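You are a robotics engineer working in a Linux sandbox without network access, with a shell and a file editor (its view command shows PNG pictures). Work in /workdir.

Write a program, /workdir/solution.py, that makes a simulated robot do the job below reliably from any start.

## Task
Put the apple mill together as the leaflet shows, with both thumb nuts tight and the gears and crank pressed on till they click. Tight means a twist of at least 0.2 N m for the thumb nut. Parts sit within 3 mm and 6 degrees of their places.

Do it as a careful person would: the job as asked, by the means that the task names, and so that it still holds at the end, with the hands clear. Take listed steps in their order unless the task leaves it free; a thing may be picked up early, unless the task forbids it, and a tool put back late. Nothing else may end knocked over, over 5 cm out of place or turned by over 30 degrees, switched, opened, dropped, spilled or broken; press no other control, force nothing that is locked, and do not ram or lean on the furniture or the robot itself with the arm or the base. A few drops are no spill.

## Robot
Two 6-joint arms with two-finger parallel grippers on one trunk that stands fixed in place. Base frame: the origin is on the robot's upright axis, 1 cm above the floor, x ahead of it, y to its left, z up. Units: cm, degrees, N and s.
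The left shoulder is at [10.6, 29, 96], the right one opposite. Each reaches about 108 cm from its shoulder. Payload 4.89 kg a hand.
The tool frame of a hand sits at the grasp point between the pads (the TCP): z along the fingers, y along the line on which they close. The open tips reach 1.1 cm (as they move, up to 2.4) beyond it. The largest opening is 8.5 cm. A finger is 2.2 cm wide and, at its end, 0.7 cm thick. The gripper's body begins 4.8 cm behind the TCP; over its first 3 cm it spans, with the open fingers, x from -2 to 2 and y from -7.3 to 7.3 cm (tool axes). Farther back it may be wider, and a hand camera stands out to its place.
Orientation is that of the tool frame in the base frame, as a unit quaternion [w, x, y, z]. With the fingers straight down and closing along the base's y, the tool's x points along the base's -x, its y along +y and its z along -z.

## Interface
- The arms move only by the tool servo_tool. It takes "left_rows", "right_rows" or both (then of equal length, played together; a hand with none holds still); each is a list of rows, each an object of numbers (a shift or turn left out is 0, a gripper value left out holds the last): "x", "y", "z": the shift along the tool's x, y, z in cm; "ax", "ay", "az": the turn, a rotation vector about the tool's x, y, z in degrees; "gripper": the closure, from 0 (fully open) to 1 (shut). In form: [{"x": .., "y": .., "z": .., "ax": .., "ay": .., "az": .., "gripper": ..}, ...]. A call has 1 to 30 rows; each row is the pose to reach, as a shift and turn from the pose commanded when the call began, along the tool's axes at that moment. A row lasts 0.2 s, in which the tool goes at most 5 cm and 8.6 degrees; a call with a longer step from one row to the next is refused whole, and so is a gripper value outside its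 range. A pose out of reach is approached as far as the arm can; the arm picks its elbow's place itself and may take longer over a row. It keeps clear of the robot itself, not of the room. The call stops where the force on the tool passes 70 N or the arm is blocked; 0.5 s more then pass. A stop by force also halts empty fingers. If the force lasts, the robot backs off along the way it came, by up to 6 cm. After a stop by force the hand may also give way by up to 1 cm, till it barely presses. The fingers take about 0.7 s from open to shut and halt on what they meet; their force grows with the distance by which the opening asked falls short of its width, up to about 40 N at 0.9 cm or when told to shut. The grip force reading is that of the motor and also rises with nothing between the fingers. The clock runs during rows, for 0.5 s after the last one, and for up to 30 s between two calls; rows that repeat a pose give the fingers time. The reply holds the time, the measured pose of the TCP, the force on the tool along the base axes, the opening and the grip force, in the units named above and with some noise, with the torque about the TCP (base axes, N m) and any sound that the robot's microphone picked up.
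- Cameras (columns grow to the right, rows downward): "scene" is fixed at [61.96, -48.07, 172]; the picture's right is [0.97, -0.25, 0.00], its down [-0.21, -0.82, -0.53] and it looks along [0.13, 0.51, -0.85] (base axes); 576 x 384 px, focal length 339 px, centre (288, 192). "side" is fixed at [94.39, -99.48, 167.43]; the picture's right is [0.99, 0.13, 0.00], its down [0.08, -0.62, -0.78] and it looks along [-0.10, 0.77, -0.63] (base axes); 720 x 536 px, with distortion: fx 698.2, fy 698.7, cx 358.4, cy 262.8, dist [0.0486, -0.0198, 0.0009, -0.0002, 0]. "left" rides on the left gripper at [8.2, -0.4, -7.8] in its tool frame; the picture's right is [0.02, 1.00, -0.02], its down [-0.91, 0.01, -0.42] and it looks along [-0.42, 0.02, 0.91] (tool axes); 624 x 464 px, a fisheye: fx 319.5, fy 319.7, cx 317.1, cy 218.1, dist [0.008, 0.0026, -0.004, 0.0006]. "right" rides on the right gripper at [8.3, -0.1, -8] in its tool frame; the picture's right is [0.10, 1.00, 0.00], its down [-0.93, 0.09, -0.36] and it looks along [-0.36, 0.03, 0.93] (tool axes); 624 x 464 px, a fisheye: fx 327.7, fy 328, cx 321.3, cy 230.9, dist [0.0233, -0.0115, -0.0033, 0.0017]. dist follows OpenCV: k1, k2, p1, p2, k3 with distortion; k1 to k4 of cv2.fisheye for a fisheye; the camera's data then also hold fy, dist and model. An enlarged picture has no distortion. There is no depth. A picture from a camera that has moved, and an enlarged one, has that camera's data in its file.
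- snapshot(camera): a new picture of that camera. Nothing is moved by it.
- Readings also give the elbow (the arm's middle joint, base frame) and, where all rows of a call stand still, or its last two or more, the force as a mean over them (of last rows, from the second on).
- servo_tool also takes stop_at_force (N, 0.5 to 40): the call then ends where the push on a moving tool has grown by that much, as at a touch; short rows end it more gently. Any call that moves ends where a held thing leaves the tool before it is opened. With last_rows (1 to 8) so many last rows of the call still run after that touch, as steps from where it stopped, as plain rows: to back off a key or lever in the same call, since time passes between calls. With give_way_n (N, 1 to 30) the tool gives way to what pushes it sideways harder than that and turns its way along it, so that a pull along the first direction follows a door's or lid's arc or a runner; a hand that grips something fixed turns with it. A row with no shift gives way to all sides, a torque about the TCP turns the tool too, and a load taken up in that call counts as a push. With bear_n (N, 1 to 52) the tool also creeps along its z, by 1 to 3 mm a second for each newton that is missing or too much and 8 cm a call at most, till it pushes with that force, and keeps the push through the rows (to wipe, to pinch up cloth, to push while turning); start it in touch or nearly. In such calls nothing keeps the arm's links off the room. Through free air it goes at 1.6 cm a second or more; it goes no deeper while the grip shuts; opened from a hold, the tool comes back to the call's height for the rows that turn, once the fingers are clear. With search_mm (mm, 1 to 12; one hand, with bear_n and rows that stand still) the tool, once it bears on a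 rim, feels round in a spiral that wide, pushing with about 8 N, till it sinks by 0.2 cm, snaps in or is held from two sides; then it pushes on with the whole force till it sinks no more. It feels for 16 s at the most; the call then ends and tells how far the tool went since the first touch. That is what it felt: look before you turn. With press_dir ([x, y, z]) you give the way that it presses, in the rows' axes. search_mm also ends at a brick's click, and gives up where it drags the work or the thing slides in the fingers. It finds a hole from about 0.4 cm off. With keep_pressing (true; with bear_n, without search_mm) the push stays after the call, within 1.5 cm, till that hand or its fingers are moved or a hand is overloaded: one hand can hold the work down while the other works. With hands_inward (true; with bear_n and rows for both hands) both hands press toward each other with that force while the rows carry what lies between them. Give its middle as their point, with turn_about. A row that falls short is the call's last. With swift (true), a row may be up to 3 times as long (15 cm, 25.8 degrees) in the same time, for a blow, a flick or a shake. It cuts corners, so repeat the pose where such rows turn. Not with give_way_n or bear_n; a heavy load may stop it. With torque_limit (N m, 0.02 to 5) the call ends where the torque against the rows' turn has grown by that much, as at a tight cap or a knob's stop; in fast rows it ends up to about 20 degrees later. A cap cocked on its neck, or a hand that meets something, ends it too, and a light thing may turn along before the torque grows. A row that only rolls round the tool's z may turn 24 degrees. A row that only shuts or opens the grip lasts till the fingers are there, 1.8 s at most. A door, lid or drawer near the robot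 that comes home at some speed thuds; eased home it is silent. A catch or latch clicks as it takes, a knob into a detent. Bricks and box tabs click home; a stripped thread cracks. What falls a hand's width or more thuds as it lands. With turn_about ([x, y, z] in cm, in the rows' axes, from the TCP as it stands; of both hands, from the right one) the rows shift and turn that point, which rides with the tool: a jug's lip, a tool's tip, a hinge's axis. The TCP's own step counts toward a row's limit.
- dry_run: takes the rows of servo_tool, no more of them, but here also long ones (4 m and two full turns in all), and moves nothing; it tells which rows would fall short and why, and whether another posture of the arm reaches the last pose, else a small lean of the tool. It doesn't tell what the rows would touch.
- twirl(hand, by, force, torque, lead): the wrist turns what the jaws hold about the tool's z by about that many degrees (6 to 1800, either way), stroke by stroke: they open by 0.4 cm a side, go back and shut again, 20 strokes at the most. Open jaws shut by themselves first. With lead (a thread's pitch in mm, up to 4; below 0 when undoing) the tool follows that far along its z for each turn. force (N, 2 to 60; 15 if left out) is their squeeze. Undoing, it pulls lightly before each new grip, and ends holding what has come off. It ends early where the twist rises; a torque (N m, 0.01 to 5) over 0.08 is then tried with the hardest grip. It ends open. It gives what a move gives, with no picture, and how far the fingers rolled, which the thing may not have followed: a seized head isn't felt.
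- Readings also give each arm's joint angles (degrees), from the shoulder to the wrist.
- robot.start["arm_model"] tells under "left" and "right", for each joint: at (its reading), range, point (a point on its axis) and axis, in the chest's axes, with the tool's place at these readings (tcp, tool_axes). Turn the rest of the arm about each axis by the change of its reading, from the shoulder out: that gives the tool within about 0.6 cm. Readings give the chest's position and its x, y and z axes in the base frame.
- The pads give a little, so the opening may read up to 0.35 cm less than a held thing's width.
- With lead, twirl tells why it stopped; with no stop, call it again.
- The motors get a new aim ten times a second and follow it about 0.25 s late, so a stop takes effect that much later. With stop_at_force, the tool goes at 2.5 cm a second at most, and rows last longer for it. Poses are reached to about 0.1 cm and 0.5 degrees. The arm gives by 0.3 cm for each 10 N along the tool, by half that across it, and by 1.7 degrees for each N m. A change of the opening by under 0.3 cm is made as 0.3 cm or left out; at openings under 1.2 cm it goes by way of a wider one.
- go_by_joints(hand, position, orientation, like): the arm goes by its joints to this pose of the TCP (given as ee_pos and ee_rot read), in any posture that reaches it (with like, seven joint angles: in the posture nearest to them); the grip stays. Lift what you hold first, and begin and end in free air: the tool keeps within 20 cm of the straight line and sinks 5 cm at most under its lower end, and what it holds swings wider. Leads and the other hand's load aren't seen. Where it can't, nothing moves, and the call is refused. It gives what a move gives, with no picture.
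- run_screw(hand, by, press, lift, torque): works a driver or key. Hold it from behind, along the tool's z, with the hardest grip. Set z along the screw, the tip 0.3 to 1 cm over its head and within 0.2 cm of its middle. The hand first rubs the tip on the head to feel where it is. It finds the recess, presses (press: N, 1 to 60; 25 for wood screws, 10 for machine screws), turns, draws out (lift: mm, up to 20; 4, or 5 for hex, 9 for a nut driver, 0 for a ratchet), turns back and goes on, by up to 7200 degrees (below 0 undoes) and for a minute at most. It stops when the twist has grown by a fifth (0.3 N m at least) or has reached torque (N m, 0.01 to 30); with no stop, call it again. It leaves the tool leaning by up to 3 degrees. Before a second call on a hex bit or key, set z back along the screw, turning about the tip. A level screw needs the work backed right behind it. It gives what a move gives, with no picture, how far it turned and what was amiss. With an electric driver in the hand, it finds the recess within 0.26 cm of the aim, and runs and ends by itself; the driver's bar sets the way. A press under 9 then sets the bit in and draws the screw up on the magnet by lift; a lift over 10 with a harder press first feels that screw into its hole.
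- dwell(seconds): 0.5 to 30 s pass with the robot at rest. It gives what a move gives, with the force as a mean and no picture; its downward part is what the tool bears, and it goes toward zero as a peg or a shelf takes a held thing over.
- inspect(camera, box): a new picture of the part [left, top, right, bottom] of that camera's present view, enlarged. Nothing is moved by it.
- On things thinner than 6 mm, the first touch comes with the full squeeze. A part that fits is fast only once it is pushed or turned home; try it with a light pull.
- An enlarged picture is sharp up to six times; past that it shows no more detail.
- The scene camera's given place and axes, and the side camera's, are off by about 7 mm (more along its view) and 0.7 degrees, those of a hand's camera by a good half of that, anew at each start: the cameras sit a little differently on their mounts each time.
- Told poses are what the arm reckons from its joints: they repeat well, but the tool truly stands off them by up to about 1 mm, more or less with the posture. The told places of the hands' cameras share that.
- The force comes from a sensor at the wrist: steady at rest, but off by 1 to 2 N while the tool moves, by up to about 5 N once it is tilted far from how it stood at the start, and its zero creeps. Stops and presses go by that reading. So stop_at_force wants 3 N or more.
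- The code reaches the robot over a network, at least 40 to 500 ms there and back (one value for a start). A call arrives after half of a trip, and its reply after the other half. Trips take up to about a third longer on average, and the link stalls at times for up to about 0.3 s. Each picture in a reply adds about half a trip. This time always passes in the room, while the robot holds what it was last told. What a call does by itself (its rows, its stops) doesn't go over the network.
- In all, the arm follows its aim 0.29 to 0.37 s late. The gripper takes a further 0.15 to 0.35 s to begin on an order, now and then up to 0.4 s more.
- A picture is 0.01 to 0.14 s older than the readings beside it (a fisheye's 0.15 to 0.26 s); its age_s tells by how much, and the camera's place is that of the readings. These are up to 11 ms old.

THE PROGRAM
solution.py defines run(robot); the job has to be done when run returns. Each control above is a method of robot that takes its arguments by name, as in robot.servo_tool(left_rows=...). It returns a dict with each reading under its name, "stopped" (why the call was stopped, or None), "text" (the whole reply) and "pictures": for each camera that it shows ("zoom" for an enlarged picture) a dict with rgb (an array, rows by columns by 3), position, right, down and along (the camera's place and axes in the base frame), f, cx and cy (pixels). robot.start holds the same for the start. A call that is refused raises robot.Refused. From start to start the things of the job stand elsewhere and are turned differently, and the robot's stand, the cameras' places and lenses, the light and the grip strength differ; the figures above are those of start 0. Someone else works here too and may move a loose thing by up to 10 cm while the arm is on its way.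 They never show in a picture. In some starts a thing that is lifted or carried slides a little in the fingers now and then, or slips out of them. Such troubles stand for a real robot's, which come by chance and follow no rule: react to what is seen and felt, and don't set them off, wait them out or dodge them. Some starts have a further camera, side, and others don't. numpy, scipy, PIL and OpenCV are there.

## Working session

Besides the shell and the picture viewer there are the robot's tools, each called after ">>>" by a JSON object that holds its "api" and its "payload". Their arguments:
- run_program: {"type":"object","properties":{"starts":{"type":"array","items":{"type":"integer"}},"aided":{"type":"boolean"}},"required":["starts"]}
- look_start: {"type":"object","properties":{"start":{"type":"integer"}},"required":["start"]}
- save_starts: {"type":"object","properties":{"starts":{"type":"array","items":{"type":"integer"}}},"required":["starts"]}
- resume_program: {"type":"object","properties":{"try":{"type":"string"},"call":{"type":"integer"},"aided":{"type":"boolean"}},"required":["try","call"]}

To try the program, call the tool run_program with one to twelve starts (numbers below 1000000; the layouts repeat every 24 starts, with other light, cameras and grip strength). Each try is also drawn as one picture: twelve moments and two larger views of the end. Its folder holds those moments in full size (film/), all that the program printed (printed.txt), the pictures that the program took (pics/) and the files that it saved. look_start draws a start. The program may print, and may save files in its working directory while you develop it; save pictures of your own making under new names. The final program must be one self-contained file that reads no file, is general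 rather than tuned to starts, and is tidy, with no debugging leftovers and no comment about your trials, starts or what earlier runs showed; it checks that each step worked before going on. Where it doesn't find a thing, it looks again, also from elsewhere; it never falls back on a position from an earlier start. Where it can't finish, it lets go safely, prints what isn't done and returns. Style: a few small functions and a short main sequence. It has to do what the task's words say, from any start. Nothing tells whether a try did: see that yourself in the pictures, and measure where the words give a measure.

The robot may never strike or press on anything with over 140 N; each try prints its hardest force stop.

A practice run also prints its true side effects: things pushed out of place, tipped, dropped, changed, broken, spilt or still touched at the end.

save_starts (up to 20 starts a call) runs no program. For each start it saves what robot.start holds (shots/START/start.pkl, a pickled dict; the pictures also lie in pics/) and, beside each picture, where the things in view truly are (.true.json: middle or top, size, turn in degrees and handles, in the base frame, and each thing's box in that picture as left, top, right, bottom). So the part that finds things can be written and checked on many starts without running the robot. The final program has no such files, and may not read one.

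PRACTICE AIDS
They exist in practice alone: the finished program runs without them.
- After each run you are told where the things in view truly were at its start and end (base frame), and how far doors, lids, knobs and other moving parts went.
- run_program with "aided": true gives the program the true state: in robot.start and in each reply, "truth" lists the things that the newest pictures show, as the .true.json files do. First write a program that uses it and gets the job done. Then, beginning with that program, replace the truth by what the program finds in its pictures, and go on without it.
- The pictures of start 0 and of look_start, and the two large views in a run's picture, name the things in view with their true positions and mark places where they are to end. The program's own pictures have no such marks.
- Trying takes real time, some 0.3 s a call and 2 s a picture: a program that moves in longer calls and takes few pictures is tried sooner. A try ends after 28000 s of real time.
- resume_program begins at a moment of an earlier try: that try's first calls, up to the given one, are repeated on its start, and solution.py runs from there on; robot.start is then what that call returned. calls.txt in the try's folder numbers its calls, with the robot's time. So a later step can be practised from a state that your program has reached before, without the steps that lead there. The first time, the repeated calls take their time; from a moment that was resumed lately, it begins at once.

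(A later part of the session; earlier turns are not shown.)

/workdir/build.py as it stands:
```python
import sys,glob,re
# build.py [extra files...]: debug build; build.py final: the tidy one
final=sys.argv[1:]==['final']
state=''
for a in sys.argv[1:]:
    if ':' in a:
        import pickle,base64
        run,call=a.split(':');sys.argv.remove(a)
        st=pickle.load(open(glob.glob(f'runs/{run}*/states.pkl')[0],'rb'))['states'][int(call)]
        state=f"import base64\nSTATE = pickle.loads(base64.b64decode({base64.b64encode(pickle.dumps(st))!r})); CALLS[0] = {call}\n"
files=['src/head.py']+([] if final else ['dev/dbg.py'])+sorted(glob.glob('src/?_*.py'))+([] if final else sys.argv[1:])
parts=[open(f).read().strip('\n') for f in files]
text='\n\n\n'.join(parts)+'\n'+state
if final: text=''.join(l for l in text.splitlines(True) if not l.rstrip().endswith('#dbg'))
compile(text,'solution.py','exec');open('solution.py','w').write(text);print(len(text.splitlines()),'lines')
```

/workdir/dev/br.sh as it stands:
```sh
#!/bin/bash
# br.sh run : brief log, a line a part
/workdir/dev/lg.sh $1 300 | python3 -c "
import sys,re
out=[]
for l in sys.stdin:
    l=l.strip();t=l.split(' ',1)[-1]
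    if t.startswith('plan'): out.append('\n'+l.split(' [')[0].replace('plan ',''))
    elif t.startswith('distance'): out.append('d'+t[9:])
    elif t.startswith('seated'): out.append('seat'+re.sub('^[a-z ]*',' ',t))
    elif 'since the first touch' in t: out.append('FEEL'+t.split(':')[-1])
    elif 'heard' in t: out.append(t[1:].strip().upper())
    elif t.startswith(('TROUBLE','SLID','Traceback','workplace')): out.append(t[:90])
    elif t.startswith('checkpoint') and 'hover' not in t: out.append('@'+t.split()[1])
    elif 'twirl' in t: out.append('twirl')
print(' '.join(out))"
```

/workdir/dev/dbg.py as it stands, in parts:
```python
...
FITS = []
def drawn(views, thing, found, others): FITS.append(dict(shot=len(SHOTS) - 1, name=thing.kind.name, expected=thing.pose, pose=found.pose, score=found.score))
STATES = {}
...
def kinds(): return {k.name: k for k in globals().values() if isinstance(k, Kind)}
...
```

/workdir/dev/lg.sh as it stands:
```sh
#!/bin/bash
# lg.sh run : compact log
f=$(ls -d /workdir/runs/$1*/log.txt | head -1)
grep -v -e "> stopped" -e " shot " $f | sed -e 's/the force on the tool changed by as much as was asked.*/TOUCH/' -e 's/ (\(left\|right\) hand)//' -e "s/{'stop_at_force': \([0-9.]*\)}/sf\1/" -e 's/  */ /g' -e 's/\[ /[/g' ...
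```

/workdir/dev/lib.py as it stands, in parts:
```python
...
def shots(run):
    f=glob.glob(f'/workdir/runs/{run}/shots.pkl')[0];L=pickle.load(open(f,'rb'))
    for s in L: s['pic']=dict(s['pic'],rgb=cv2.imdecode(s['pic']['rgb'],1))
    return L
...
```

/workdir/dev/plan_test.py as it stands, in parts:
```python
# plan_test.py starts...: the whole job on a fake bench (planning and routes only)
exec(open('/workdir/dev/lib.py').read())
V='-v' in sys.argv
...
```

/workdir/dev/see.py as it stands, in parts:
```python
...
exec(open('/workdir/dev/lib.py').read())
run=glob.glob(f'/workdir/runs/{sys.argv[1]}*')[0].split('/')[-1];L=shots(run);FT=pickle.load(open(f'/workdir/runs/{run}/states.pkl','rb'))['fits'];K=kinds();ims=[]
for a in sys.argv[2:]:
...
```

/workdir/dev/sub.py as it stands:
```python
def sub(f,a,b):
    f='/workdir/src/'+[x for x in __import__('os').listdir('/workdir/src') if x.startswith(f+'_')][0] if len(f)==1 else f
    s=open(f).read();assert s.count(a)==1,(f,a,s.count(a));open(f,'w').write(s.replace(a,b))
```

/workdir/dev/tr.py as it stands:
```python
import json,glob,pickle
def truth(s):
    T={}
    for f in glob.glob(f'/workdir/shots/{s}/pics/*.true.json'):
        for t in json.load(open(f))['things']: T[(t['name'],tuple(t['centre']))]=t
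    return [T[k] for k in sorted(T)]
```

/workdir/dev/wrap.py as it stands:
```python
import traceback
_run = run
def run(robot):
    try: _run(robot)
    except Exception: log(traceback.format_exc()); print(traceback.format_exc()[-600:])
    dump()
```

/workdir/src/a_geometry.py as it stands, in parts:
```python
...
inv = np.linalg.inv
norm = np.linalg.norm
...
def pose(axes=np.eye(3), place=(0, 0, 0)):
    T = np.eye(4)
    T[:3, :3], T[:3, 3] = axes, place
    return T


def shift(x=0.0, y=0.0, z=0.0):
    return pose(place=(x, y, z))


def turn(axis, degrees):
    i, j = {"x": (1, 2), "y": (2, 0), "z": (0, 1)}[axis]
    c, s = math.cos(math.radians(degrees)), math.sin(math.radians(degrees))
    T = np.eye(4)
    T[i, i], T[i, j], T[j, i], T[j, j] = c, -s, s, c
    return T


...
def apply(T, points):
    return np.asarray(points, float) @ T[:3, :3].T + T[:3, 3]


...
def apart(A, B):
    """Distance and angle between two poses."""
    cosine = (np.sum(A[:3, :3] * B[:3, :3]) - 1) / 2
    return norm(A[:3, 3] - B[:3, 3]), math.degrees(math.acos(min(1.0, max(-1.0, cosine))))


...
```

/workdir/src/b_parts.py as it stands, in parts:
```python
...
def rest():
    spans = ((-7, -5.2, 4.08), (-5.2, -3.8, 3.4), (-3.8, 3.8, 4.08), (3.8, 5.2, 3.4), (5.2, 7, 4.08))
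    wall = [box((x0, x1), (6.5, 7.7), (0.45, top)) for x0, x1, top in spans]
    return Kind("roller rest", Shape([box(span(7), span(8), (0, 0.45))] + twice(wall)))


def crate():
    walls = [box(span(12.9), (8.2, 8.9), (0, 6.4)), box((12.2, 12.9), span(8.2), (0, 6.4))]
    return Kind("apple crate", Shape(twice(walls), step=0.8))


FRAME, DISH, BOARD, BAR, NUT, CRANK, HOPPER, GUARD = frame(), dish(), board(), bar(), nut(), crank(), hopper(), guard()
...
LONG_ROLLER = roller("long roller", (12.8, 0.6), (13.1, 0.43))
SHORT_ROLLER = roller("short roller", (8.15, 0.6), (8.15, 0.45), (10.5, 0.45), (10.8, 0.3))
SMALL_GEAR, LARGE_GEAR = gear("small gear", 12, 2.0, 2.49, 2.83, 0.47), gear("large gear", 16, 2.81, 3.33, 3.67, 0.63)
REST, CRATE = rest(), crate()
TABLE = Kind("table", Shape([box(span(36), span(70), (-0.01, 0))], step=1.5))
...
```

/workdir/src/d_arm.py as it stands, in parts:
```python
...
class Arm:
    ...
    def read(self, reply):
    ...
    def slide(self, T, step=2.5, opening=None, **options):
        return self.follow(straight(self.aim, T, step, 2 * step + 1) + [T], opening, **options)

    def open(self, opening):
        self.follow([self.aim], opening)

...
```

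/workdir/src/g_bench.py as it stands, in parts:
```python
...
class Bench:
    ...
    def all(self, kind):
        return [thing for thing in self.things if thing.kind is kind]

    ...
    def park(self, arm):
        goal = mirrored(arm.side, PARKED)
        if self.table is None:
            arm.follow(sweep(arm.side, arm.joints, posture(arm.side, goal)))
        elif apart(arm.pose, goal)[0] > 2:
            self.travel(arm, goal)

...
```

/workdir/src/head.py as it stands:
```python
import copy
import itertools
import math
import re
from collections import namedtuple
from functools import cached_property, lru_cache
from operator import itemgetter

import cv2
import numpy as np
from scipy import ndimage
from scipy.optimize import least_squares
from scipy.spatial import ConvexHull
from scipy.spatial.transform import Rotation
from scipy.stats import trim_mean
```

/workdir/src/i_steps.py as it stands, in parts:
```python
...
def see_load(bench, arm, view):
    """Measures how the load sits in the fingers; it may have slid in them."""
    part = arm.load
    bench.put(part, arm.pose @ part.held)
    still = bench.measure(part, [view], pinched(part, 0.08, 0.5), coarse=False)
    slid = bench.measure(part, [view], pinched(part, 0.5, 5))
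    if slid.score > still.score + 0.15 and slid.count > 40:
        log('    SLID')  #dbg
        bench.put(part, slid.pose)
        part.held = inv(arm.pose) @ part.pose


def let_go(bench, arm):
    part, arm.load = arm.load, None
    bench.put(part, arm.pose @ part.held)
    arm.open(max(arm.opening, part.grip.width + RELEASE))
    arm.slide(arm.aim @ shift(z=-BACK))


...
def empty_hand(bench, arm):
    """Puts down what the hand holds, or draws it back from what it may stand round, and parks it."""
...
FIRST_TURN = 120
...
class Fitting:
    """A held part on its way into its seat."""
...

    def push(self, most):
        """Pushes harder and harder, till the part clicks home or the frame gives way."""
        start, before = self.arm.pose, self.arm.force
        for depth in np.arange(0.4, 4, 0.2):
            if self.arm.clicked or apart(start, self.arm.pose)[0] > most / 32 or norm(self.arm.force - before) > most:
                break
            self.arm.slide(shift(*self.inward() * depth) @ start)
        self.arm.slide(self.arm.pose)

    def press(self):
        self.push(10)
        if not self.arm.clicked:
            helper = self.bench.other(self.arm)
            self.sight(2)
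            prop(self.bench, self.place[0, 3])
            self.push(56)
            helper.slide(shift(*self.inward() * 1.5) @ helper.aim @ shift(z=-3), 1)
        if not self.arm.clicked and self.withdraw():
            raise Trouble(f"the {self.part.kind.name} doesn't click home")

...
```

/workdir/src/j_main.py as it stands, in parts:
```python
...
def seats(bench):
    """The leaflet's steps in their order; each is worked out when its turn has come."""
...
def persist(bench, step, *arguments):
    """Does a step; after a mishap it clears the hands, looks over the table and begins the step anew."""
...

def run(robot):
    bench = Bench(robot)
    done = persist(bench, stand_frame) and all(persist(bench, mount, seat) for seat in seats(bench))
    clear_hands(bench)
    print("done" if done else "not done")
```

```bash
cd /workdir && cat > dev/tv.py <<'EOF'
# tv.py run name [from to]: for the shots with a fit of that thing: truth in the tool frame, and the fits' errors against the truth
exec(open('/workdir/dev/lib.py').read())
d=glob.glob(f'/workdir/runs/{sys.argv[1]}*')[0];L=pickle.load(open(d+'/shots.pkl','rb'));FT=pickle.load(open(d+'/states.pkl','rb'))['fits'];K=kinds();name=sys.argv[2]
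lo,hi=map(int,sys.argv[3:5]) if len(sys.argv)>3 else (0,1e9)
for n,s in enumerate(L):
    fs=[f for f in FT if f['shot']==n and name in f['name']]
    ts=[t for t in s['truth'] or [] if name in t['name']]
    if not fs or not ts or not lo<=s['call']<=hi: continue
    sh=K[fs[0]['name']].shape;t=min(ts,key=lambda t:norm(t['centre']-apply(fs[0]['pose'],sh.middle)))
    r=lambda v:str(np.round(v,2).tolist()).replace('0.','.').replace(',','')
    print(n,'#%d'%s['call'],'true',r(t['centre']),t['yaw'],t.get('tilt',''),'in tool',r(apply(inv(s['pose']),t['centre'])),'exp',r(apply(fs[0]['expected'],sh.middle)-t['centre']),*[f"| {f['score']:.2f} {r(apply(f['pose'],sh.middle)-t['centre'])}" for f in fs])
EOF
python3 dev/tv.py 022 "large gear" 0 100; python3 dev/tv.py 022 dish 100 140; python3 dev/tv.py 022 board 160 180; python3 dev/tv.py 022 hopper 400 440; dev/lg.sh 022 150 | sed -n '/plan hopper/,/done hopper/p' | grep -v "fit frame"
```

```text
16 #36 true [67.4 -13.9 76.3] -98.0 0 in tool [.1 -.01 11.63] exp [.05 -.0 .02] | 0.64 [.09 .07 .01]
30 #72 true [64.6 -2.4 76.3] -99.0 0 in tool [7.24 -53.16 15.6] exp [2.89 6.57 .01] | 0.08 [2.86 6.48 .02]
34 #87 true [64.6 -2.4 76.3] -99.0 0 in tool [-.02 .01 11.6] exp [.01 -.02 .03] | 0.62 [.02 .05 .02]
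35 #93 true [84.0 51.0 79.2] -127.0 0 in tool [.03 -.0 2.52] exp [.02 -.0 -.02] | 0.52 [.05 .02 -.06] | 0.52 [.07 .01 -.1]
36 #98 true [84.0 51.0 76.3] -127.0 0 in tool [.05 -.02 11.57] exp [.0 .0 -.0] | 0.57 [.08 .04 .0]
40 #115 true [77.2 11.5 77.2] 23.0 0 in tool [-.04 5.52 11.54] exp [.02 -.01 -.04] | 0.58 [-.0 .08 -.01]
41 #122 true [71.9 -1.0 9.9] 180.0 0 in tool [-.08 5.52 3.2] exp [.09 .03 .73] | 0.39 [.08 .04 .75] | 0.51 [.11 -.0 .01]
42 #124 true [72.0 -1.0 79.1] 180.0 0 in tool [-.1 5.59 3.24] exp [.02 .05 .77] | 0.33 [-.02 .08 .81] | 0.48 [.01 .02 .05]
43 #127 true [71.7 -9.8 78.7] 180.0 1 in tool [-.01 5.53 3.18] exp [.06 -.03 .71] | 0.32 [.04 -.02 .71] | 0.50 [.07 .28 .07]
44 #130 true [71.7 -9.9 78.6] -180.0 0 in tool [-.08 5.47 12.29] exp [.17 -.02 .01] | 0.50 [.1 .04 .0]
55 #164 true [7.9 18.7 79.3] -82.0 0 in tool [.47 -.08 12.94] exp [.03 .04 -.06] | 0.69 [.06 .0 -.06]
56 #170 true [78.4 -1.0 94.0] -180.0 1 in tool [.67 -.03 4.42] exp [.03 -.01 .45] | 0.44 [.03 .0 .42] | 0.65 [.07 -.09 -.07]
57 #172 true [78.5 -9.9 91.8] -180.0 0 in tool [.66 .0 4.48] exp [.03 -.06 -.02] | 0.58 [.04 -.04 -.0] | 0.61 [.04 -.02 .03]
58 #174 true [78.4 -9.9 87.3] 180.0 0 in tool [.65 -.03 4.42] exp [.06 -.06 -.07] | 0.64 [.06 -.03 -.06] | 0.62 [.06 -.01 -.03]
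59 #177 true [78.4 -9.9 87.3] 180.0 0 in tool [.62 -.06 13.44] exp [.06 -.08 -.02] | 0.67 [.05 -.01 -.01]
60 #180 true [74.2 26.9 79.3] -84.0 0 in tool [.11 .04 12.94] exp [.0 .06 -.07] | 0.63 [.04 .09 -.06]
108 #413 true [102.9 18.9 79.2] 60.0 0 in tool [.1 -4.93 14.54] exp [.06 .02 -.02] | 0.73 [.01 .06 -.02]
109 #419 true [72.1 -12.1 98.5] -1.0 0 in tool [.11 -5.15 5.97] exp [.07 .22 .36] | 0.43 [.04 .22 .28] | 0.62 [.06 .16 .04]
110 #421 true [72.1 -11.9 96.3] -1.0 0 in tool [.08 -5.11 5.99] exp [.04 .12 .07] | 0.60 [.04 .11 .06] | 0.60 [.04 .11 .05]
111 #424 true [72.0 -11.8 94.1] -2.0 4 in tool [.13 -5.12 5.87] exp [.08 .09 -.05] | 0.68 [.09 .07 -.01] | 0.69 [.09 .06 -.02]
112 #428 true [72.1 -12.0 98.8] -1.0 0 in tool [.09 -5.09 6.0] exp [.05 .1 .09] | 0.64 [.06 .09 .08] | 0.63 [.06 .09 .07]
113 #430 true [72.1 -12.0 96.4] -1.0 0 in tool [.1 -5.12 5.97] exp [.05 .12 .05] | 0.61 [.06 .1 .04] | 0.61 [.06 .1 .03]
114 #432 true [72.1 -12.0 96.4] -1.0 0 in tool [.11 -5.13 5.93] exp [.06 .12 .0] | 0.61 [.07 .11 -.01] | 0.62 [.07 .1 -.01]
115 #435 true [72.0 -11.8 93.7] -2.0 1 in tool [.08 -5.17 5.94] exp [.04 .16 -.0] | 0.68 [.07 .14 .07] | 0.68 [.07 .13 .07]
116 #438 true [72.1 -11.8 93.7] -2.0 0 in tool [-.29 -5.49 14.41] exp [.05 -.01 -.01] | 0.76 [.01 .14 .01]
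 1674 plan hopper left .6 direct [72.14 -11.89 89.38] tool z [.24 -.14 -.96] [-.01 -.28 -.96]
 1678 #411 r 20 at [40.05 -67.97 113.14] err [-.01 .06 -.14 -.04 -.11 .03] F [-.1 .8 .1] w .0 
 1682 #412 l 27 at [95.27 23.43 91.74] err [-.06 -.01 .01 .34 -.02 -.11] F [.1 . -.8] w 2.2 
 1684 fit hopper .73 550 [.02 .06 . -.05 -.02 -.03]
 1686 #414 l 3 at [96.16 22.84 87.92] err [.03 -.03 -.01 -.27 -.18 -.06] F [.1 1.8 .4] w 2.2 
 1689 #415 l 11 sf6 at [97.36 22.2 83.09] err [-.01 .03 .01 -.27 -.18 -.06] F [.7 .8 .] w 2.2 
 1691 #416 l 1 at [97.36 22.21 83.1] err [-.02 .03 0 -.2 -.18 -.06] F [.1 1.2 1.2] w .55 
 1693 #417 l 7 sf16 at [97.34 22.24 86.09] err [-.04 .06 0 0 -.07 -.08] F [1. 1.1 -2.2] w .55 
 1698 #418 l 17 at [72.33 -5.53 102.78] err [-.04 .01 .01 -.02 -.06 .09] F [.8 2.2 -1.3] w .55 
 1700 fit hopper .43 387 [-.09 . -.08 .11 .77 -.32]
 1700 fit hopper .62 389 [-.01 -.06 -.32 .1 .01 -.06]
 1700 SLID
 1702 #420 l 6 sf6 at [72.31 -5.34 100.64] err [-.03 -.05 -.01 -.1 -.16 .22] F [.8 1.1 -1.1] w .55 
 1703 fit hopper .6 390 [. -.02 -.01 -.09 -.04 .02]
 1703 fit hopper .6 389 [. -.02 -.01 -.12 -.05 .03]
 1704 hover off [.02 .04 .01 . -.23 -.12]
 1704 checkpoint 421 hover hopper
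 1709 #422 l 16 sf6 at [72.37 -5.3 98.56] err [-.09 -.19 -.9 .58 -.64 .39] F [.3 .8 1.] w .55 stopped in row 15: TOUCH
 1709 distance .68
 1717 #423 l 3 {'bear_n': 8, 'search_mm': 3, 'press_dir': [.01576771703639621, .2903106085991795, .9568025551984239]} at [72.22 -4.95 97.84] err F [1.
 1717 > the left tool went since the first touch: [-.12, .33, -.66]
 1718 fit hopper .68 391 [.01 -.05 .04 -.36 -.09 -.04]
 1718 fit hopper .69 415 [.01 -.05 .03 -.41 -.12 -.02]
 1718 distance .42
 1728 #425 l 30 sf10 at [72.22 -5.04 102.28] err [. -.04 .06 -.36 .01 .] F [.4 .9 -2.1] w .55 
 1730 #426 l 3 sf10 at [72.31 -4.98 102.63] err [-.09 . -.01 . .11 -.02] F [.2 1.9 -1.9] w .55 
 1732 #427 l 6 at [72.33 -5.45 103.14] err [.01 -.03 . .17 . .16] F [.3 1.4 -1.3] w .55 
 1733 fit hopper .64 391 [.02 -.01 -.01 -.07 -.16 .05]
 1733 fit hopper .63 391 [.02 -.02 -.01 -.09 -.19 .06]
 1735 #429 l 7 sf6 at [72.34 -5.44 100.72] err [-.05 -.05 -.07 .17 -.01 .18] F [1.5 .7 -.3] w .55 
 1737 fit hopper .61 391 [.02 -.02 -.01 -.09 -.17 .05]
 1737 fit hopper .61 391 [.03 -.03 -.02 -.14 -.21 .07]
 1737 hover off [.02 -.06 .09 -.17 -.1 -.19]
 1738 #431 l 2 sf6 at [72.34 -5.44 100.67] err [-.04 -.04 -.01 .2 -.02 .23] F [1.9 .5 -.4] w .55 
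 1740 fit hopper .61 391 [.02 -.02 -.01 -.08 -.18 .06]
 1740 fit hopper .62 396 [.03 -.03 -.02 -.15 -.22 .09]
 1740 hover off [.01 -.05 .04 -.2 -.11 -.22]
 1740 checkpoint 432 hover hopper
 1745 #433 l 16 sf6 at [72.32 -5.35 97.94] err [-.01 -.04 -.28 .57 .09 .25] F [.2 .7 3.9] w .55 
 1785 #434 l 3 {'bear_n': 8, 'search_mm': 3, 'press_dir': [.0029074925839540017, .2901900797513162, .9569646096386211]} at [72.33 -5.15 97.85] err F [
 1785 > the left tool went since the first touch: [.03, .23, -.08]
 1787 fit hopper .68 391 [.03 -.06 .07 -.51 .07 .26]
 1787 fit hopper .68 392 [.03 -.06 .07 -.52 .05 .26]
 1787 distance .01
 1792 #436 l 1 at [72.33 -5.16 97.86] err [0 -.01 -.01 . -.03 -.23] F [.6 1.7 .9] w 1.41 
 1794 #437 l 5 at [72.36 -2.55 106.04] err [.05 .07 .41 -1.14 .48 .76] F [1. 1.2 .7] w 1.41 
 1795 fit hopper .76 544 [-.02 .12 .02 -.47 -.22 -.71]
 1795 seated hopper .76 [-.02 .12 .02 -.47 -.22 -.71]
 1795 checkpoint 438 done hopper
```

```bash
cd /workdir && sed -i "s/.replace('0.','.').replace(',','')/.replace(',','')/" dev/tv.py; dev/lg.sh 022 130 | sed -n '/hover large gear/,/done large gear/p' | grep -v "fit " | sed 's/ at \[[^]]*\]//'; python3 dev/tv.py 022 "large gear" 310 350; dev/lg.sh 022 260 | grep twirl | sed 's/{.*}//'
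```

```text
 1282 checkpoint 320 hover large gear
 1300 #321 l 30 sf6 err [-.22 .03 -.09 .04 .4 .13] F [.3 1.5 -4.8] w 2.39 stopped in row 30: TOUCH
 1300 distance 2.04
 1348 #322 l 3 {'bear_n': 8, 'search_mm': 3, 'press_dir': [.7621458536728489, -.001435521073493309, .6474037666005126]} at [69.16 
 1348 > the left tool went since the first touch: [-.01, -.09, -.18]
 1350 distance -.03
 1354 #324 l 2 err [-.31 .01 -.27 -.08 -.1 -.1] F [-2. 11.5 .5] w 2.39 
 1357 #325 l 2 err [-.46 .01 -.4 -.16 -.17 -.12] F [-4.7 18. .7] w 2.39 
 1361 #326 l 2 err [-.01 .01 -.01 .06 .11 .1] F [-.3 2.8 .2] w 2.39 
 1367 #328 r 1 err [.05 -.11 .04 -.09 -.2 .18] F [-.1 1.2 .1] w .0 
 1381 #329 r 20 err [-.11 -.16 -.05 .45 -.13 -.06] F [2.8 1.2 .2] w .0 
 1389 #330 r 10 sf5 err [-.05 -.04 .02 .02 -.23 .17] F [2.6 1.4 .] w .0 
 1398 #331 r 25 sf4 err [.39 -.75 -.91 .02 -.23 .17] F [2.7 .1 -.2] w .0 stopped in row 15: TOUCH
 1402 #332 l 2 err [-.29 -.02 -.28 -.11 -.2 .02] F [-2.7 12.2 -.6] w 2.39 
 1405 #333 l 2 err [-.44 -.01 -.41 .03 -.14 -.11] F [-.9 17.1 -.7] w 2.39 
 1409 #334 l 2 err [-.58 -.01 -.48 .09 -.38 -.06] F [-3.2 22.9 -1.] w 2.39 
 1413 #335 l 2 err [-.66 .02 -.59 .03 -.48 -.16] F [-2.6 25.2 -1.2] w 2.39 
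 1417 #336 l 2 err [-.74 -.01 -.65 .06 -.73 -.04] F [-4.5 27.3 -.9] w 2.39 
 1421 #337 l 2 err [-.78 -.03 -.68 -.02 -.81 -.06] F [-3.5 30.7 -1.2] w 2.39 
 1425 #338 l 2 err [-.9 -.02 -.77 -.02 -.81 -.06] F [-4.3 33.3 -.8] w 2.39 
 1429 #339 l 2 err [-.94 -.04 -.81 -.08 -.91 -.16] F [-4.3 36. -1.] w 2.39 
 1433 #340 l 2 err [-1.01 -.06 -.82 .05 -1.01 -.28] F [-3.5 36.4 -.8] w 2.39 
 1437 #341 l 2 err [-1.1 -.08 -.88 -.03 -1.08 -.3] F [-4.6 38.8 -.3] w 2.39 
 1441 #342 l 2 err [-1.16 -.11 -.94 .04 -1.16 -.26] F [-3.1 40.7 -.6] w 2.39 
 1445 #343 l 2 err [-1.2 -.07 -1.01 .16 -1.19 -.13] F [-4.9 42.3 -.5] w 2.39 
 1445 > heard: snap
 1449 #344 l 2 err [-.03 .02 -.03 .17 -.07 .24] F [.4 3.7 -.3] w 2.39 
 1454 #345 r 6 err [.01 .01 .01 -.2 .01 -.2] F [2.7 1.8 -.4] w .0 
 1457 #346 l 1 err [-.11 .06 .07 .21 .1 .15] F [.2 2.1 .4] w 3.19 
 1459 #347 l 5 err [-.09 .04 .01 .2 .1 .15] F [-.1 1.9 .7] w 3.19 
 1460 seated large gear .47 [-.06 -.03 -.01 -.44 -.91 -1.96]
 1460 checkpoint 348 done large gear
91 #312 true [84.0 51.0 76.3] -127.0 0 in tool [1.25 0.01 11.21] exp [0.08 0.04 0.0] | 0.57 [0.18 0.06 -0.05]
92 #318 true [69.5 7.4 86.8] -2.0 90 in tool [1.33 -0.01 2.26] exp [0.02 -0.04 -0.19] | 0.57 [-0.0 0.05 -0.13] | 0.57 [-0.01 0.07 -0.07]
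93 #320 true [69.4 4.8 86.7] -2.0 90 in tool [1.33 -0.0 2.26] exp [0.03 -0.05 -0.19] | 0.59 [-0.0 0.04 -0.15] | 0.59 [-0.0 0.06 -0.13]
94 #323 true [69.3 -0.6 86.4] -1.0 90 in tool [1.33 -0.01 2.2] exp [0.04 -0.08 -0.24] | 0.59 [-0.0 0.0 -0.19] | 0.60 [-0.01 0.01 -0.14]
95 #327 true [69.3 -0.6 86.3] -1.0 90 in tool [1.28 -0.01 2.27] exp [0.02 -0.08 -0.15] | 0.57 [-0.01 0.0 -0.12] | 0.59 [-0.03 0.01 -0.04]
96 #348 true [69.3 -1.5 86.4] -1.0 90 in tool [1.38 0.08 11.08] exp [0.07 0.02 0.03] | 0.47 [0.07 0.01 -0.05]
 656 #244 l twirl 0  at [71.84 -2.8 91.66] err F [.2 .6 -.6] w 4.31 
 758 #245 l twirl 0  at [71.74 -2.73 91.53] err F [.6 . -1.1] w 4.2 
 805 #246 l twirl 0  at [71.82 -2.85 91.51] err F [.1 -.2 .] w 4.2 the twist at the wrist rose to the torque asked for
 956 #269 r twirl 0  at [71.75 -17.07 91.72] err F [-.1 .7 .5] w 4.2 
 1056 #270 r twirl 0  at [71.81 -17.05 91.63] err F [-.2 .7 .] w 4.2 
 1112 #271 r twirl 0  at [71.83 -17.05 91.61] err F [-.1 .5 .1] w 4.2 the twist at the wrist rose to the torque asked for
```

```bash
cd /workdir && cat > /tmp/e.py <<'EOF'
exec(open('dev/sub.py').read())
sub('i','if slid.score > still.score + 0.15 and slid.count > 40:','if slid.count > 40 and slid.score > still.score + min(0.15, 1.8 / math.sqrt(slid.count)):')
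sub('i','''    def push(self, most):
        """Pushes harder and harder, till the part clicks home or the frame gives way."""
        start, before = self.arm.pose, self.arm.force
        for depth in np.arange(0.4, 4, 0.2):
            if self.arm.clicked or apart(start, self.arm.pose)[0] > most / 32 or norm(self.arm.force - before) > most:''','''    def push(self, force, way):
        """Pushes harder and harder till the part clicks home, but with no more force and no farther than this."""
        start, before = self.arm.pose, self.arm.force
        for depth in np.arange(0.4, 5.5, 0.25):
            if self.arm.clicked or apart(start, self.arm.pose)[0] > way or norm(self.arm.force - before) > force:''')
sub('i','self.push(10)','self.push(9, 0.3)')
sub('i','self.push(56)','self.push(56, 2.8)')
s=open('src/j_main.py').read()
s=s[:s.index('def run(')]+'''def finish(bench):
    """Leaves both hands empty and clear; a load with no free way to a place is lowered where it is."""
    for arm in sorted(bench.arms, key=lambda arm: arm.load is not None):
        with suppress(Trouble):
            empty_hand(bench, arm)
        with suppress(Trouble):
            if arm.load:
                arm.slide(shift(z=bench.table - arm.pose[2, 3]) @ arm.aim, 0.4, stop_at_force=4)
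                let_go(bench, arm)
            bench.park(arm)


def run(robot):
    bench = Bench(robot)
    done = persist(bench, stand_frame) and all(persist(bench, mount, seat) for seat in seats(bench))
    finish(bench)
    fitted = [part.kind for part in bench.fitted()]
    missing = [kind.name for kind in PARTS if fitted.count(kind) < kind.count]
    print("The mill is put together." if done else f"Not fitted: {', '.join(missing)}.")
'''
open('src/j_main.py','w').write(s)
sub('src/head.py','from functools','from contextlib import suppress\nfrom functools')
sub('b','REST, CRATE = rest(), crate()','PARTS = (DISH, LONG_ROLLER, SHORT_ROLLER, BOARD, BAR, NUT, SMALL_GEAR, LARGE_GEAR, CRANK, HOPPER, GUARD)\nREST, CRATE = rest(), crate()')
EOF
python3 /tmp/e.py; cat > dev/notwirl.py <<'EOF'
def _quick(self):
    self.place = self.place @ turn("z", -FIRST_TURN) @ shift(z=0.55)
Fitting.tighten = _quick
EOF
python3 build.py dev/notwirl.py dev/wrap.py
```

```text
1757 lines
```

>>> {"api": "run_program", "payload": {"starts": [0,1,2,4], "aided": true}}

```text
start 0: the program ran to its end; ended at 1321 s after 538 calls; force stops 0; side effects: none; picture: runs/023_start0/film.png
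truly, at the start (base frame, cm): mill frame middle [82.0, 11.0, 80.1], turned -84.0 degrees; pulp dish middle [72.5, 29.6, 75.3], turned 100.0 degrees; long roller middle [91.0, 36.8, 77.0], turned -7.0 degrees; short roller middle [82.2, 39.0, 77.0], turned -7.0 degrees; scraper board middle [63.9, 40.7, 77.4], turned -68.0 degrees; bearing bar middle [87.6, -20.6, 73.6], turned 5.0 degrees; scraper board middle [63.4, 48.4, 77.4], turned -61.0 degrees; bearing bar middle [82.4, -30.9, 73.6], turned -130.0 degrees; hopper middle [88.5, -8.5, 77.3], turned -179.0 degrees; finger guard middle [67.0, 57.9, 74.1], turned 174.0 degrees; large gear middle [66.5, -18.3, 74.4], turned 68.0 degrees; small gear middle [64.6, 1.3, 74.4], turned 30.0 degrees; crank middle [109.3, -26.4, 74.2], turned -127.0 degrees; thumb nut middle [61.9, 21.4, 74.0], turned -86.0 degrees; thumb nut middle [70.4, -34.7, 74.0], turned 68.0 degrees; roller rest middle [86.9, 39.0, 75.1], turned -7.0 degrees
truly, at the end (base frame, cm): mill frame middle [71.8, 8.9, 80.1], turned -166.0 degrees; pulp dish middle [72.1, 7.7, 76.7], turned -166.0 degrees; long roller middle [68.9, 8.6, 84.5], turned -166.0 degrees; short roller middle [74.8, 8.9, 84.5], turned -165.0 degrees; scraper board middle [65.7, 6.0, 85.4], turned -166.0 degrees; bearing bar middle [70.3, 14.6, 85.8], turned 15.0 degrees; scraper board middle [78.5, 9.3, 85.4], turned -166.0 degrees; bearing bar middle [73.8, 0.9, 85.8], turned -166.0 degrees; hopper middle [72.0, 7.7, 91.8], turned -166.0 degrees; finger guard middle [71.9, 7.7, 95.8], turned -166.0 degrees; large gear middle [66.9, 16.2, 84.5], turned -166.0 degrees; small gear middle [72.5, 17.7, 84.5], turned 15.0 degrees; crank middle [65.8, 20.4, 81.5], turned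 -166.0 degrees; thumb nut middle [70.3, 14.6, 88.1], turned -149.0 degrees; thumb nut middle [73.8, 0.8, 88.1], turned -15.0 degrees
Mishap: the bearing bar is not where it was.
Mishap: the hopper doesn't go into its place.
The mill is put together.

start 1: the program ran to its end; ended at 418 s after 177 calls; force stops 0; side effects: none; picture: runs/023_start1/film.png
truly, at the start (base frame, cm): mill frame middle [93.2, -19.0, 81.0], turned -14.0 degrees; pulp dish middle [73.7, 4.2, 76.1], turned -108.0 degrees; long roller middle [88.2, -42.6, 77.8], turned -105.0 degrees; short roller middle [91.7, -34.2, 77.8], turned -105.0 degrees; scraper board middle [81.7, 16.7, 78.2], turned -112.0 degrees; bearing bar middle [77.8, -56.5, 74.5], turned -29.0 degrees; scraper board middle [78.7, 23.0, 78.2], turned -94.0 degrees; bearing bar middle [80.0, -70.1, 74.5], turned -146.0 degrees; hopper middle [101.4, 11.3, 78.1], turned 11.0 degrees; finger guard middle [95.4, 35.2, 75.0], turned 54.0 degrees; large gear middle [62.7, -56.7, 75.3], turned 27.0 degrees; small gear middle [104.4, -3.5, 75.3], turned 62.0 degrees; crank middle [67.8, -13.4, 75.1], turned -17.0 degrees; thumb nut middle [59.4, -37.8, 74.9], turned 129.0 degrees; thumb nut middle [84.1, 0.0, 74.9], turned 69.0 degrees; roller rest middle [91.0, -38.8, 76.0], turned -105.0 degrees
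truly, at the end (base frame, cm): mill frame middle [101.9, -30.8, 84.4], turned 48.0 degrees; pulp dish middle [73.7, 4.2, 76.1], turned -108.0 degrees; long roller middle [87.2, -44.2, 77.8], turned -108.0 degrees; short roller middle [90.7, -35.9, 77.8], turned -108.0 degrees; scraper board middle [81.7, 16.7, 78.2], turned -112.0 degrees; bearing bar middle [77.8, -56.5, 74.5], turned -29.0 degrees; scraper board middle [78.7, 23.0, 78.2], turned -94.0 degrees; bearing bar middle [80.0, -70.1, 74.5], turned -146.0 degrees; hopper middle [101.4, 11.3, 78.1], turned 11.0 degrees; finger guard middle [95.4, 35.2, 75.0], turned 54.0 degrees; large gear middle [62.7, -56.7, 75.3], turned 27.0 degrees; small gear middle [104.4, -3.5, 75.3], turned 62.0 degrees; crank middle [82.0, 42.9, 75.1], turned 56.0 degrees; thumb nut middle [59.4, -37.8, 74.9], turned 129.0 degrees; thumb nut middle [84.1, 0.0, 74.9], turned 69.0 degrees
Mishap: the frame slipped out of the fingers.
Mishap: the frame is not to be seen.
Mishap: the frame is not to be seen.
Mishap: the frame is not to be seen.
Mishap: the frame is not to be seen.
Not fitted: pulp dish, long roller, short roller, scraper board, bearing bar, thumb nut, small gear, large gear, crank, hopper, finger guard.

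start 2: the program ran to its end; ended at 1226 s after 444 calls; force stops 0; side effects: none; picture: runs/023_start2/film.png
truly, at the start (base frame, cm): mill frame middle [86.9, -9.2, 81.2], turned -165.0 degrees; pulp dish middle [74.4, 9.9, 76.4], turned -102.0 degrees; long roller middle [77.1, -40.8, 78.1], turned -108.0 degrees; short roller middle [80.9, -32.6, 78.1], turned -108.0 degrees; scraper board middle [76.9, 18.9, 78.5], turned -101.0 degrees; bearing bar middle [71.2, -59.4, 74.7], turned -37.0 degrees; scraper board middle [74.7, 27.2, 78.5], turned -117.0 degrees; bearing bar middle [75.9, -47.8, 74.7], turned -13.0 degrees; hopper middle [92.8, 17.3, 78.4], turned 89.0 degrees; finger guard middle [84.7, 34.6, 75.2], turned 171.0 degrees; large gear middle [62.5, -20.1, 75.5], turned 61.0 degrees; small gear middle [62.0, -30.9, 75.5], turned -94.0 degrees; crank middle [56.0, -49.8, 75.3], turned 115.0 degrees; thumb nut middle [70.6, -4.3, 75.1], turned 171.0 degrees; thumb nut middle [65.0, -1.7, 75.1], turned 87.0 degrees; roller rest middle [80.0, -37.1, 76.2], turned -108.0 degrees
truly, at the end (base frame, cm): mill frame middle [72.0, -14.5, 81.2], turned 180.0 degrees; pulp dish middle [72.1, -15.7, 77.8], turned 180.0 degrees; long roller middle [69.2, -14.1, 85.6], turned 179.0 degrees; short roller middle [74.9, -15.3, 85.6], turned 179.0 degrees; scraper board middle [65.5, -15.7, 86.5], turned 180.0 degrees; bearing bar middle [71.9, -22.9, 86.9], turned -1.0 degrees; scraper board middle [78.6, -15.8, 86.5], turned 180.0 degrees; bearing bar middle [72.1, -8.6, 86.9], turned 0.0 degrees; hopper middle [72.1, -15.8, 92.9], turned 0.0 degrees; finger guard middle [72.1, -15.8, 96.9], turned 180.0 degrees; large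 gear middle [69.3, -6.2, 85.6], turned 179.0 degrees; small gear middle [75.0, -6.3, 85.6], turned -1.0 degrees; crank middle [69.3, -1.9, 82.6], turned 179.0 degrees; thumb nut middle [72.1, -8.7, 89.2], turned 30.0 degrees; thumb nut middle [72.0, -22.9, 89.2], turned -30.0 degrees
Mishap: the frame is not where it was.
The mill is put together.

start 4: the program ran to its end; ended at 820 s after 350 calls; force stops 0; side effects: none; picture: runs/023_start4/film.png
truly, at the start (base frame, cm): mill frame middle [83.2, 18.6, 80.6], turned -75.0 degrees; pulp dish middle [62.3, 34.6, 75.7], turned 9.0 degrees; long roller middle [97.3, 41.3, 77.4], turned -76.0 degrees; short roller middle [96.2, 50.3, 77.4], turned -76.0 degrees; scraper board middle [60.6, 44.7, 77.8], turned -70.0 degrees; bearing bar middle [102.2, -10.0, 74.0], turned 2.0 degrees; scraper board middle [70.7, 54.5, 77.8], turned -77.0 degrees; bearing bar middle [93.3, -22.6, 74.0], turned 153.0 degrees; hopper middle [90.6, -0.4, 77.7], turned 14.0 degrees; finger guard middle [87.3, 60.2, 74.5], turned 6.0 degrees; large gear middle [78.5, -30.8, 74.8], turned -159.0 degrees; small gear middle [73.4, -4.7, 74.8], turned 139.0 degrees; crank middle [75.5, -14.4, 74.6], turned -28.0 degrees; thumb nut middle [77.3, 39.0, 74.4], turned 156.0 degrees; thumb nut middle [68.3, 20.4, 74.4], turned -102.0 degrees
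truly, at the end (base frame, cm): mill frame middle [74.4, 16.8, 80.6], turned -148.0 degrees; pulp dish middle [75.2, 15.8, 77.1], turned -148.0 degrees; long roller middle [71.8, 15.6, 84.9], turned -148.0 degrees; short roller middle [77.2, 17.7, 84.9], turned -148.0 degrees; scraper board middle [69.5, 12.2, 85.8], turned -148.0 degrees; bearing bar middle [71.3, 21.8, 86.2], turned 32.0 degrees; scraper board middle [80.7, 19.2, 85.8], turned -148.0 degrees; bearing bar middle [78.8, 9.7, 86.2], turned -148.0 degrees; hopper middle [75.2, 15.7, 92.2], turned 32.0 degrees; finger guard middle [75.3, 15.7, 96.2], turned 32.0 degrees; large gear middle [67.6, 22.3, 84.9], turned 32.0 degrees; small gear middle [72.5, 25.4, 84.9], turned -148.0 degrees; crank middle [65.3, 26.0, 81.9], turned -148.0 degrees; thumb nut middle [78.8, 9.7, 88.5], turned 92.0 degrees; thumb nut middle [71.4, 21.8, 88.5], turned -178.0 degrees
The mill is put together.
```

```bash
cd /workdir; dev/br.sh 023_start0; dev/lg.sh 023_start1 170 | sed -n '/plan frame/,/TROUBLE/p'
```

```text
@34 workplace [72. 8. 73.02] -165 6.7 79.6 ['small gear'] 
123 small gear left .0 direct 
171 frame left .0 direct SLID 
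206 pulp dish left .0 direct d.0 d-.02 seat .62 [-.05 .03 -.06 -.04 -.01 -.21] @75 
245 short roller left .0 direct d.01 d.0 seat .55 [-.03 -.04 -.01 .4 .05 .51] @94 
291 long roller left 3.3 direct d-.02 d.02 seat .68 [-.06 -.04 .02 .29 .04 -.04] @110 
332 scraper board left 1.1 direct d-.06 d-.05 seat .67 [-.03 -.06 .03 .24 .04 .04] @129 
382 scraper board left 1.2 direct d-.09 d-.09 seat .63 [. -.02 0 .09 -.12 -.13] @144 
430 bearing bar right 18.3 stopover TROUBLE the bearing bar is not where it was @188 
549 bearing bar right 4.0 direct d.03 d.03 seat .81 [.02 .04 .05 -.08 -.17 .22] @204 
599 bearing bar right 2.4 direct d.03 d.05 seat .84 [.01 0 .03 .02 -.12 -.09] @221 
642 thumb nut left 8.6 stopover 
679 thumb nut left .6 direct d.8 d.79 d.75 seat .69 [.04 -.04 .05 -.08 -.02 .04] @256 
728 thumb nut right .6 direct d.64 d.64 d.57 seat .73 [.03 .04 .03 -.39 -.31 -.01] @277 
788 hopper right .6 direct 
816 small gear left 5.5 direct d.28 d.25 HEARD: SNAP seat .61 [-.05 -.04 .05 .15 -.61 .13] @323 
966 large gear left 6.0 direct d.13 d.06 HEARD: SNAP seat .43 [-.01 -.06 .02 .39 1.01 .05] @361 
1146 crank right 33.6 stopover 
1185 crank left 8.7 direct d.15 d.19 HEARD: SNAP seat .65 [-.04 .05 .12 -.62 .08 .97] @409 
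1320 hopper right .6 direct d.75 FEEL [.09, -.22, -.77] d.55 FEEL [.09, -.47, -1.02] d.47 FEEL [.2, -.26, -.85] d.53 TROUBLE the hopper doesn't go into its place @485 
1544 hopper right .6 direct d.78 FEEL [.19, -.36, -.95] d.55 FEEL [.05, -.31, -.69] d.39 FEEL [-.02, -.38, -.79] d-.06 seat .77 [.06 .22 .01 -.62 .1 -.65] @520 
1722 finger guard left .0 direct d.68 FEEL [.02, -.01, -.68] SLID d.03 seat .91 [-.05 . .1 .04 .66 -.05] @537
 186 plan frame right 2.7 direct [99. -75. 73.89] tool z [.48 -.12 -.87] [.29 .41 -.87]
 194 #48 l 22 at [40. 67.89 112.97] err [.08 -.08 .03 .26 -.02 -.03] F [.3 -.1 -.3] w 3.4 
 200 #49 r 30 at [90.21 -9.5 93.6] err [.06 .1 .02 -.02 .11 -.22] F [.3 -.2 .] w 3.44 
 201 #50 r 2 at [90.14 -9.65 93.6] err [.08 -.07 . .12 .1 -.14] F [.5 .5 .2] w 3.44 
 203 fit frame .7 1018 [.03 .05 -.02 -.06 .04 .02]
 204 #52 r 3 at [92.2 -10.07 90.1] err [.04 -.03 .04 .07 .06 -.09] F [.5 .6 .2] w 3.44 
 206 #53 r 12 sf6 at [94.61 -10.62 85.8] err [.04 .04 0 .07 .06 -.09] F [-.1 .7 .1] w 3.44 
 208 #54 r 1 at [94.6 -10.66 85.82] err [.03 -.01 -.02 .07 .06 -.09] F [-1. -1.1 .4] w 1.81 
 211 #55 r 7 sf35 at [94.71 -10.54 88.45] err [.15 .14 .34 -2.17 .62 1.08] F [-.1 .6 -32.7] w 2.0 
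 215 #56 r 30 at [96.83 -32.01 109.77] err [-40.52 19.25 -.76 20.53 13.52 38.84] F [. .2 .5] w .0 stopped in row 13: the held thing left the tool; the commanded pose is n
 215 TROUBLE the frame slipped out of the fingers
```

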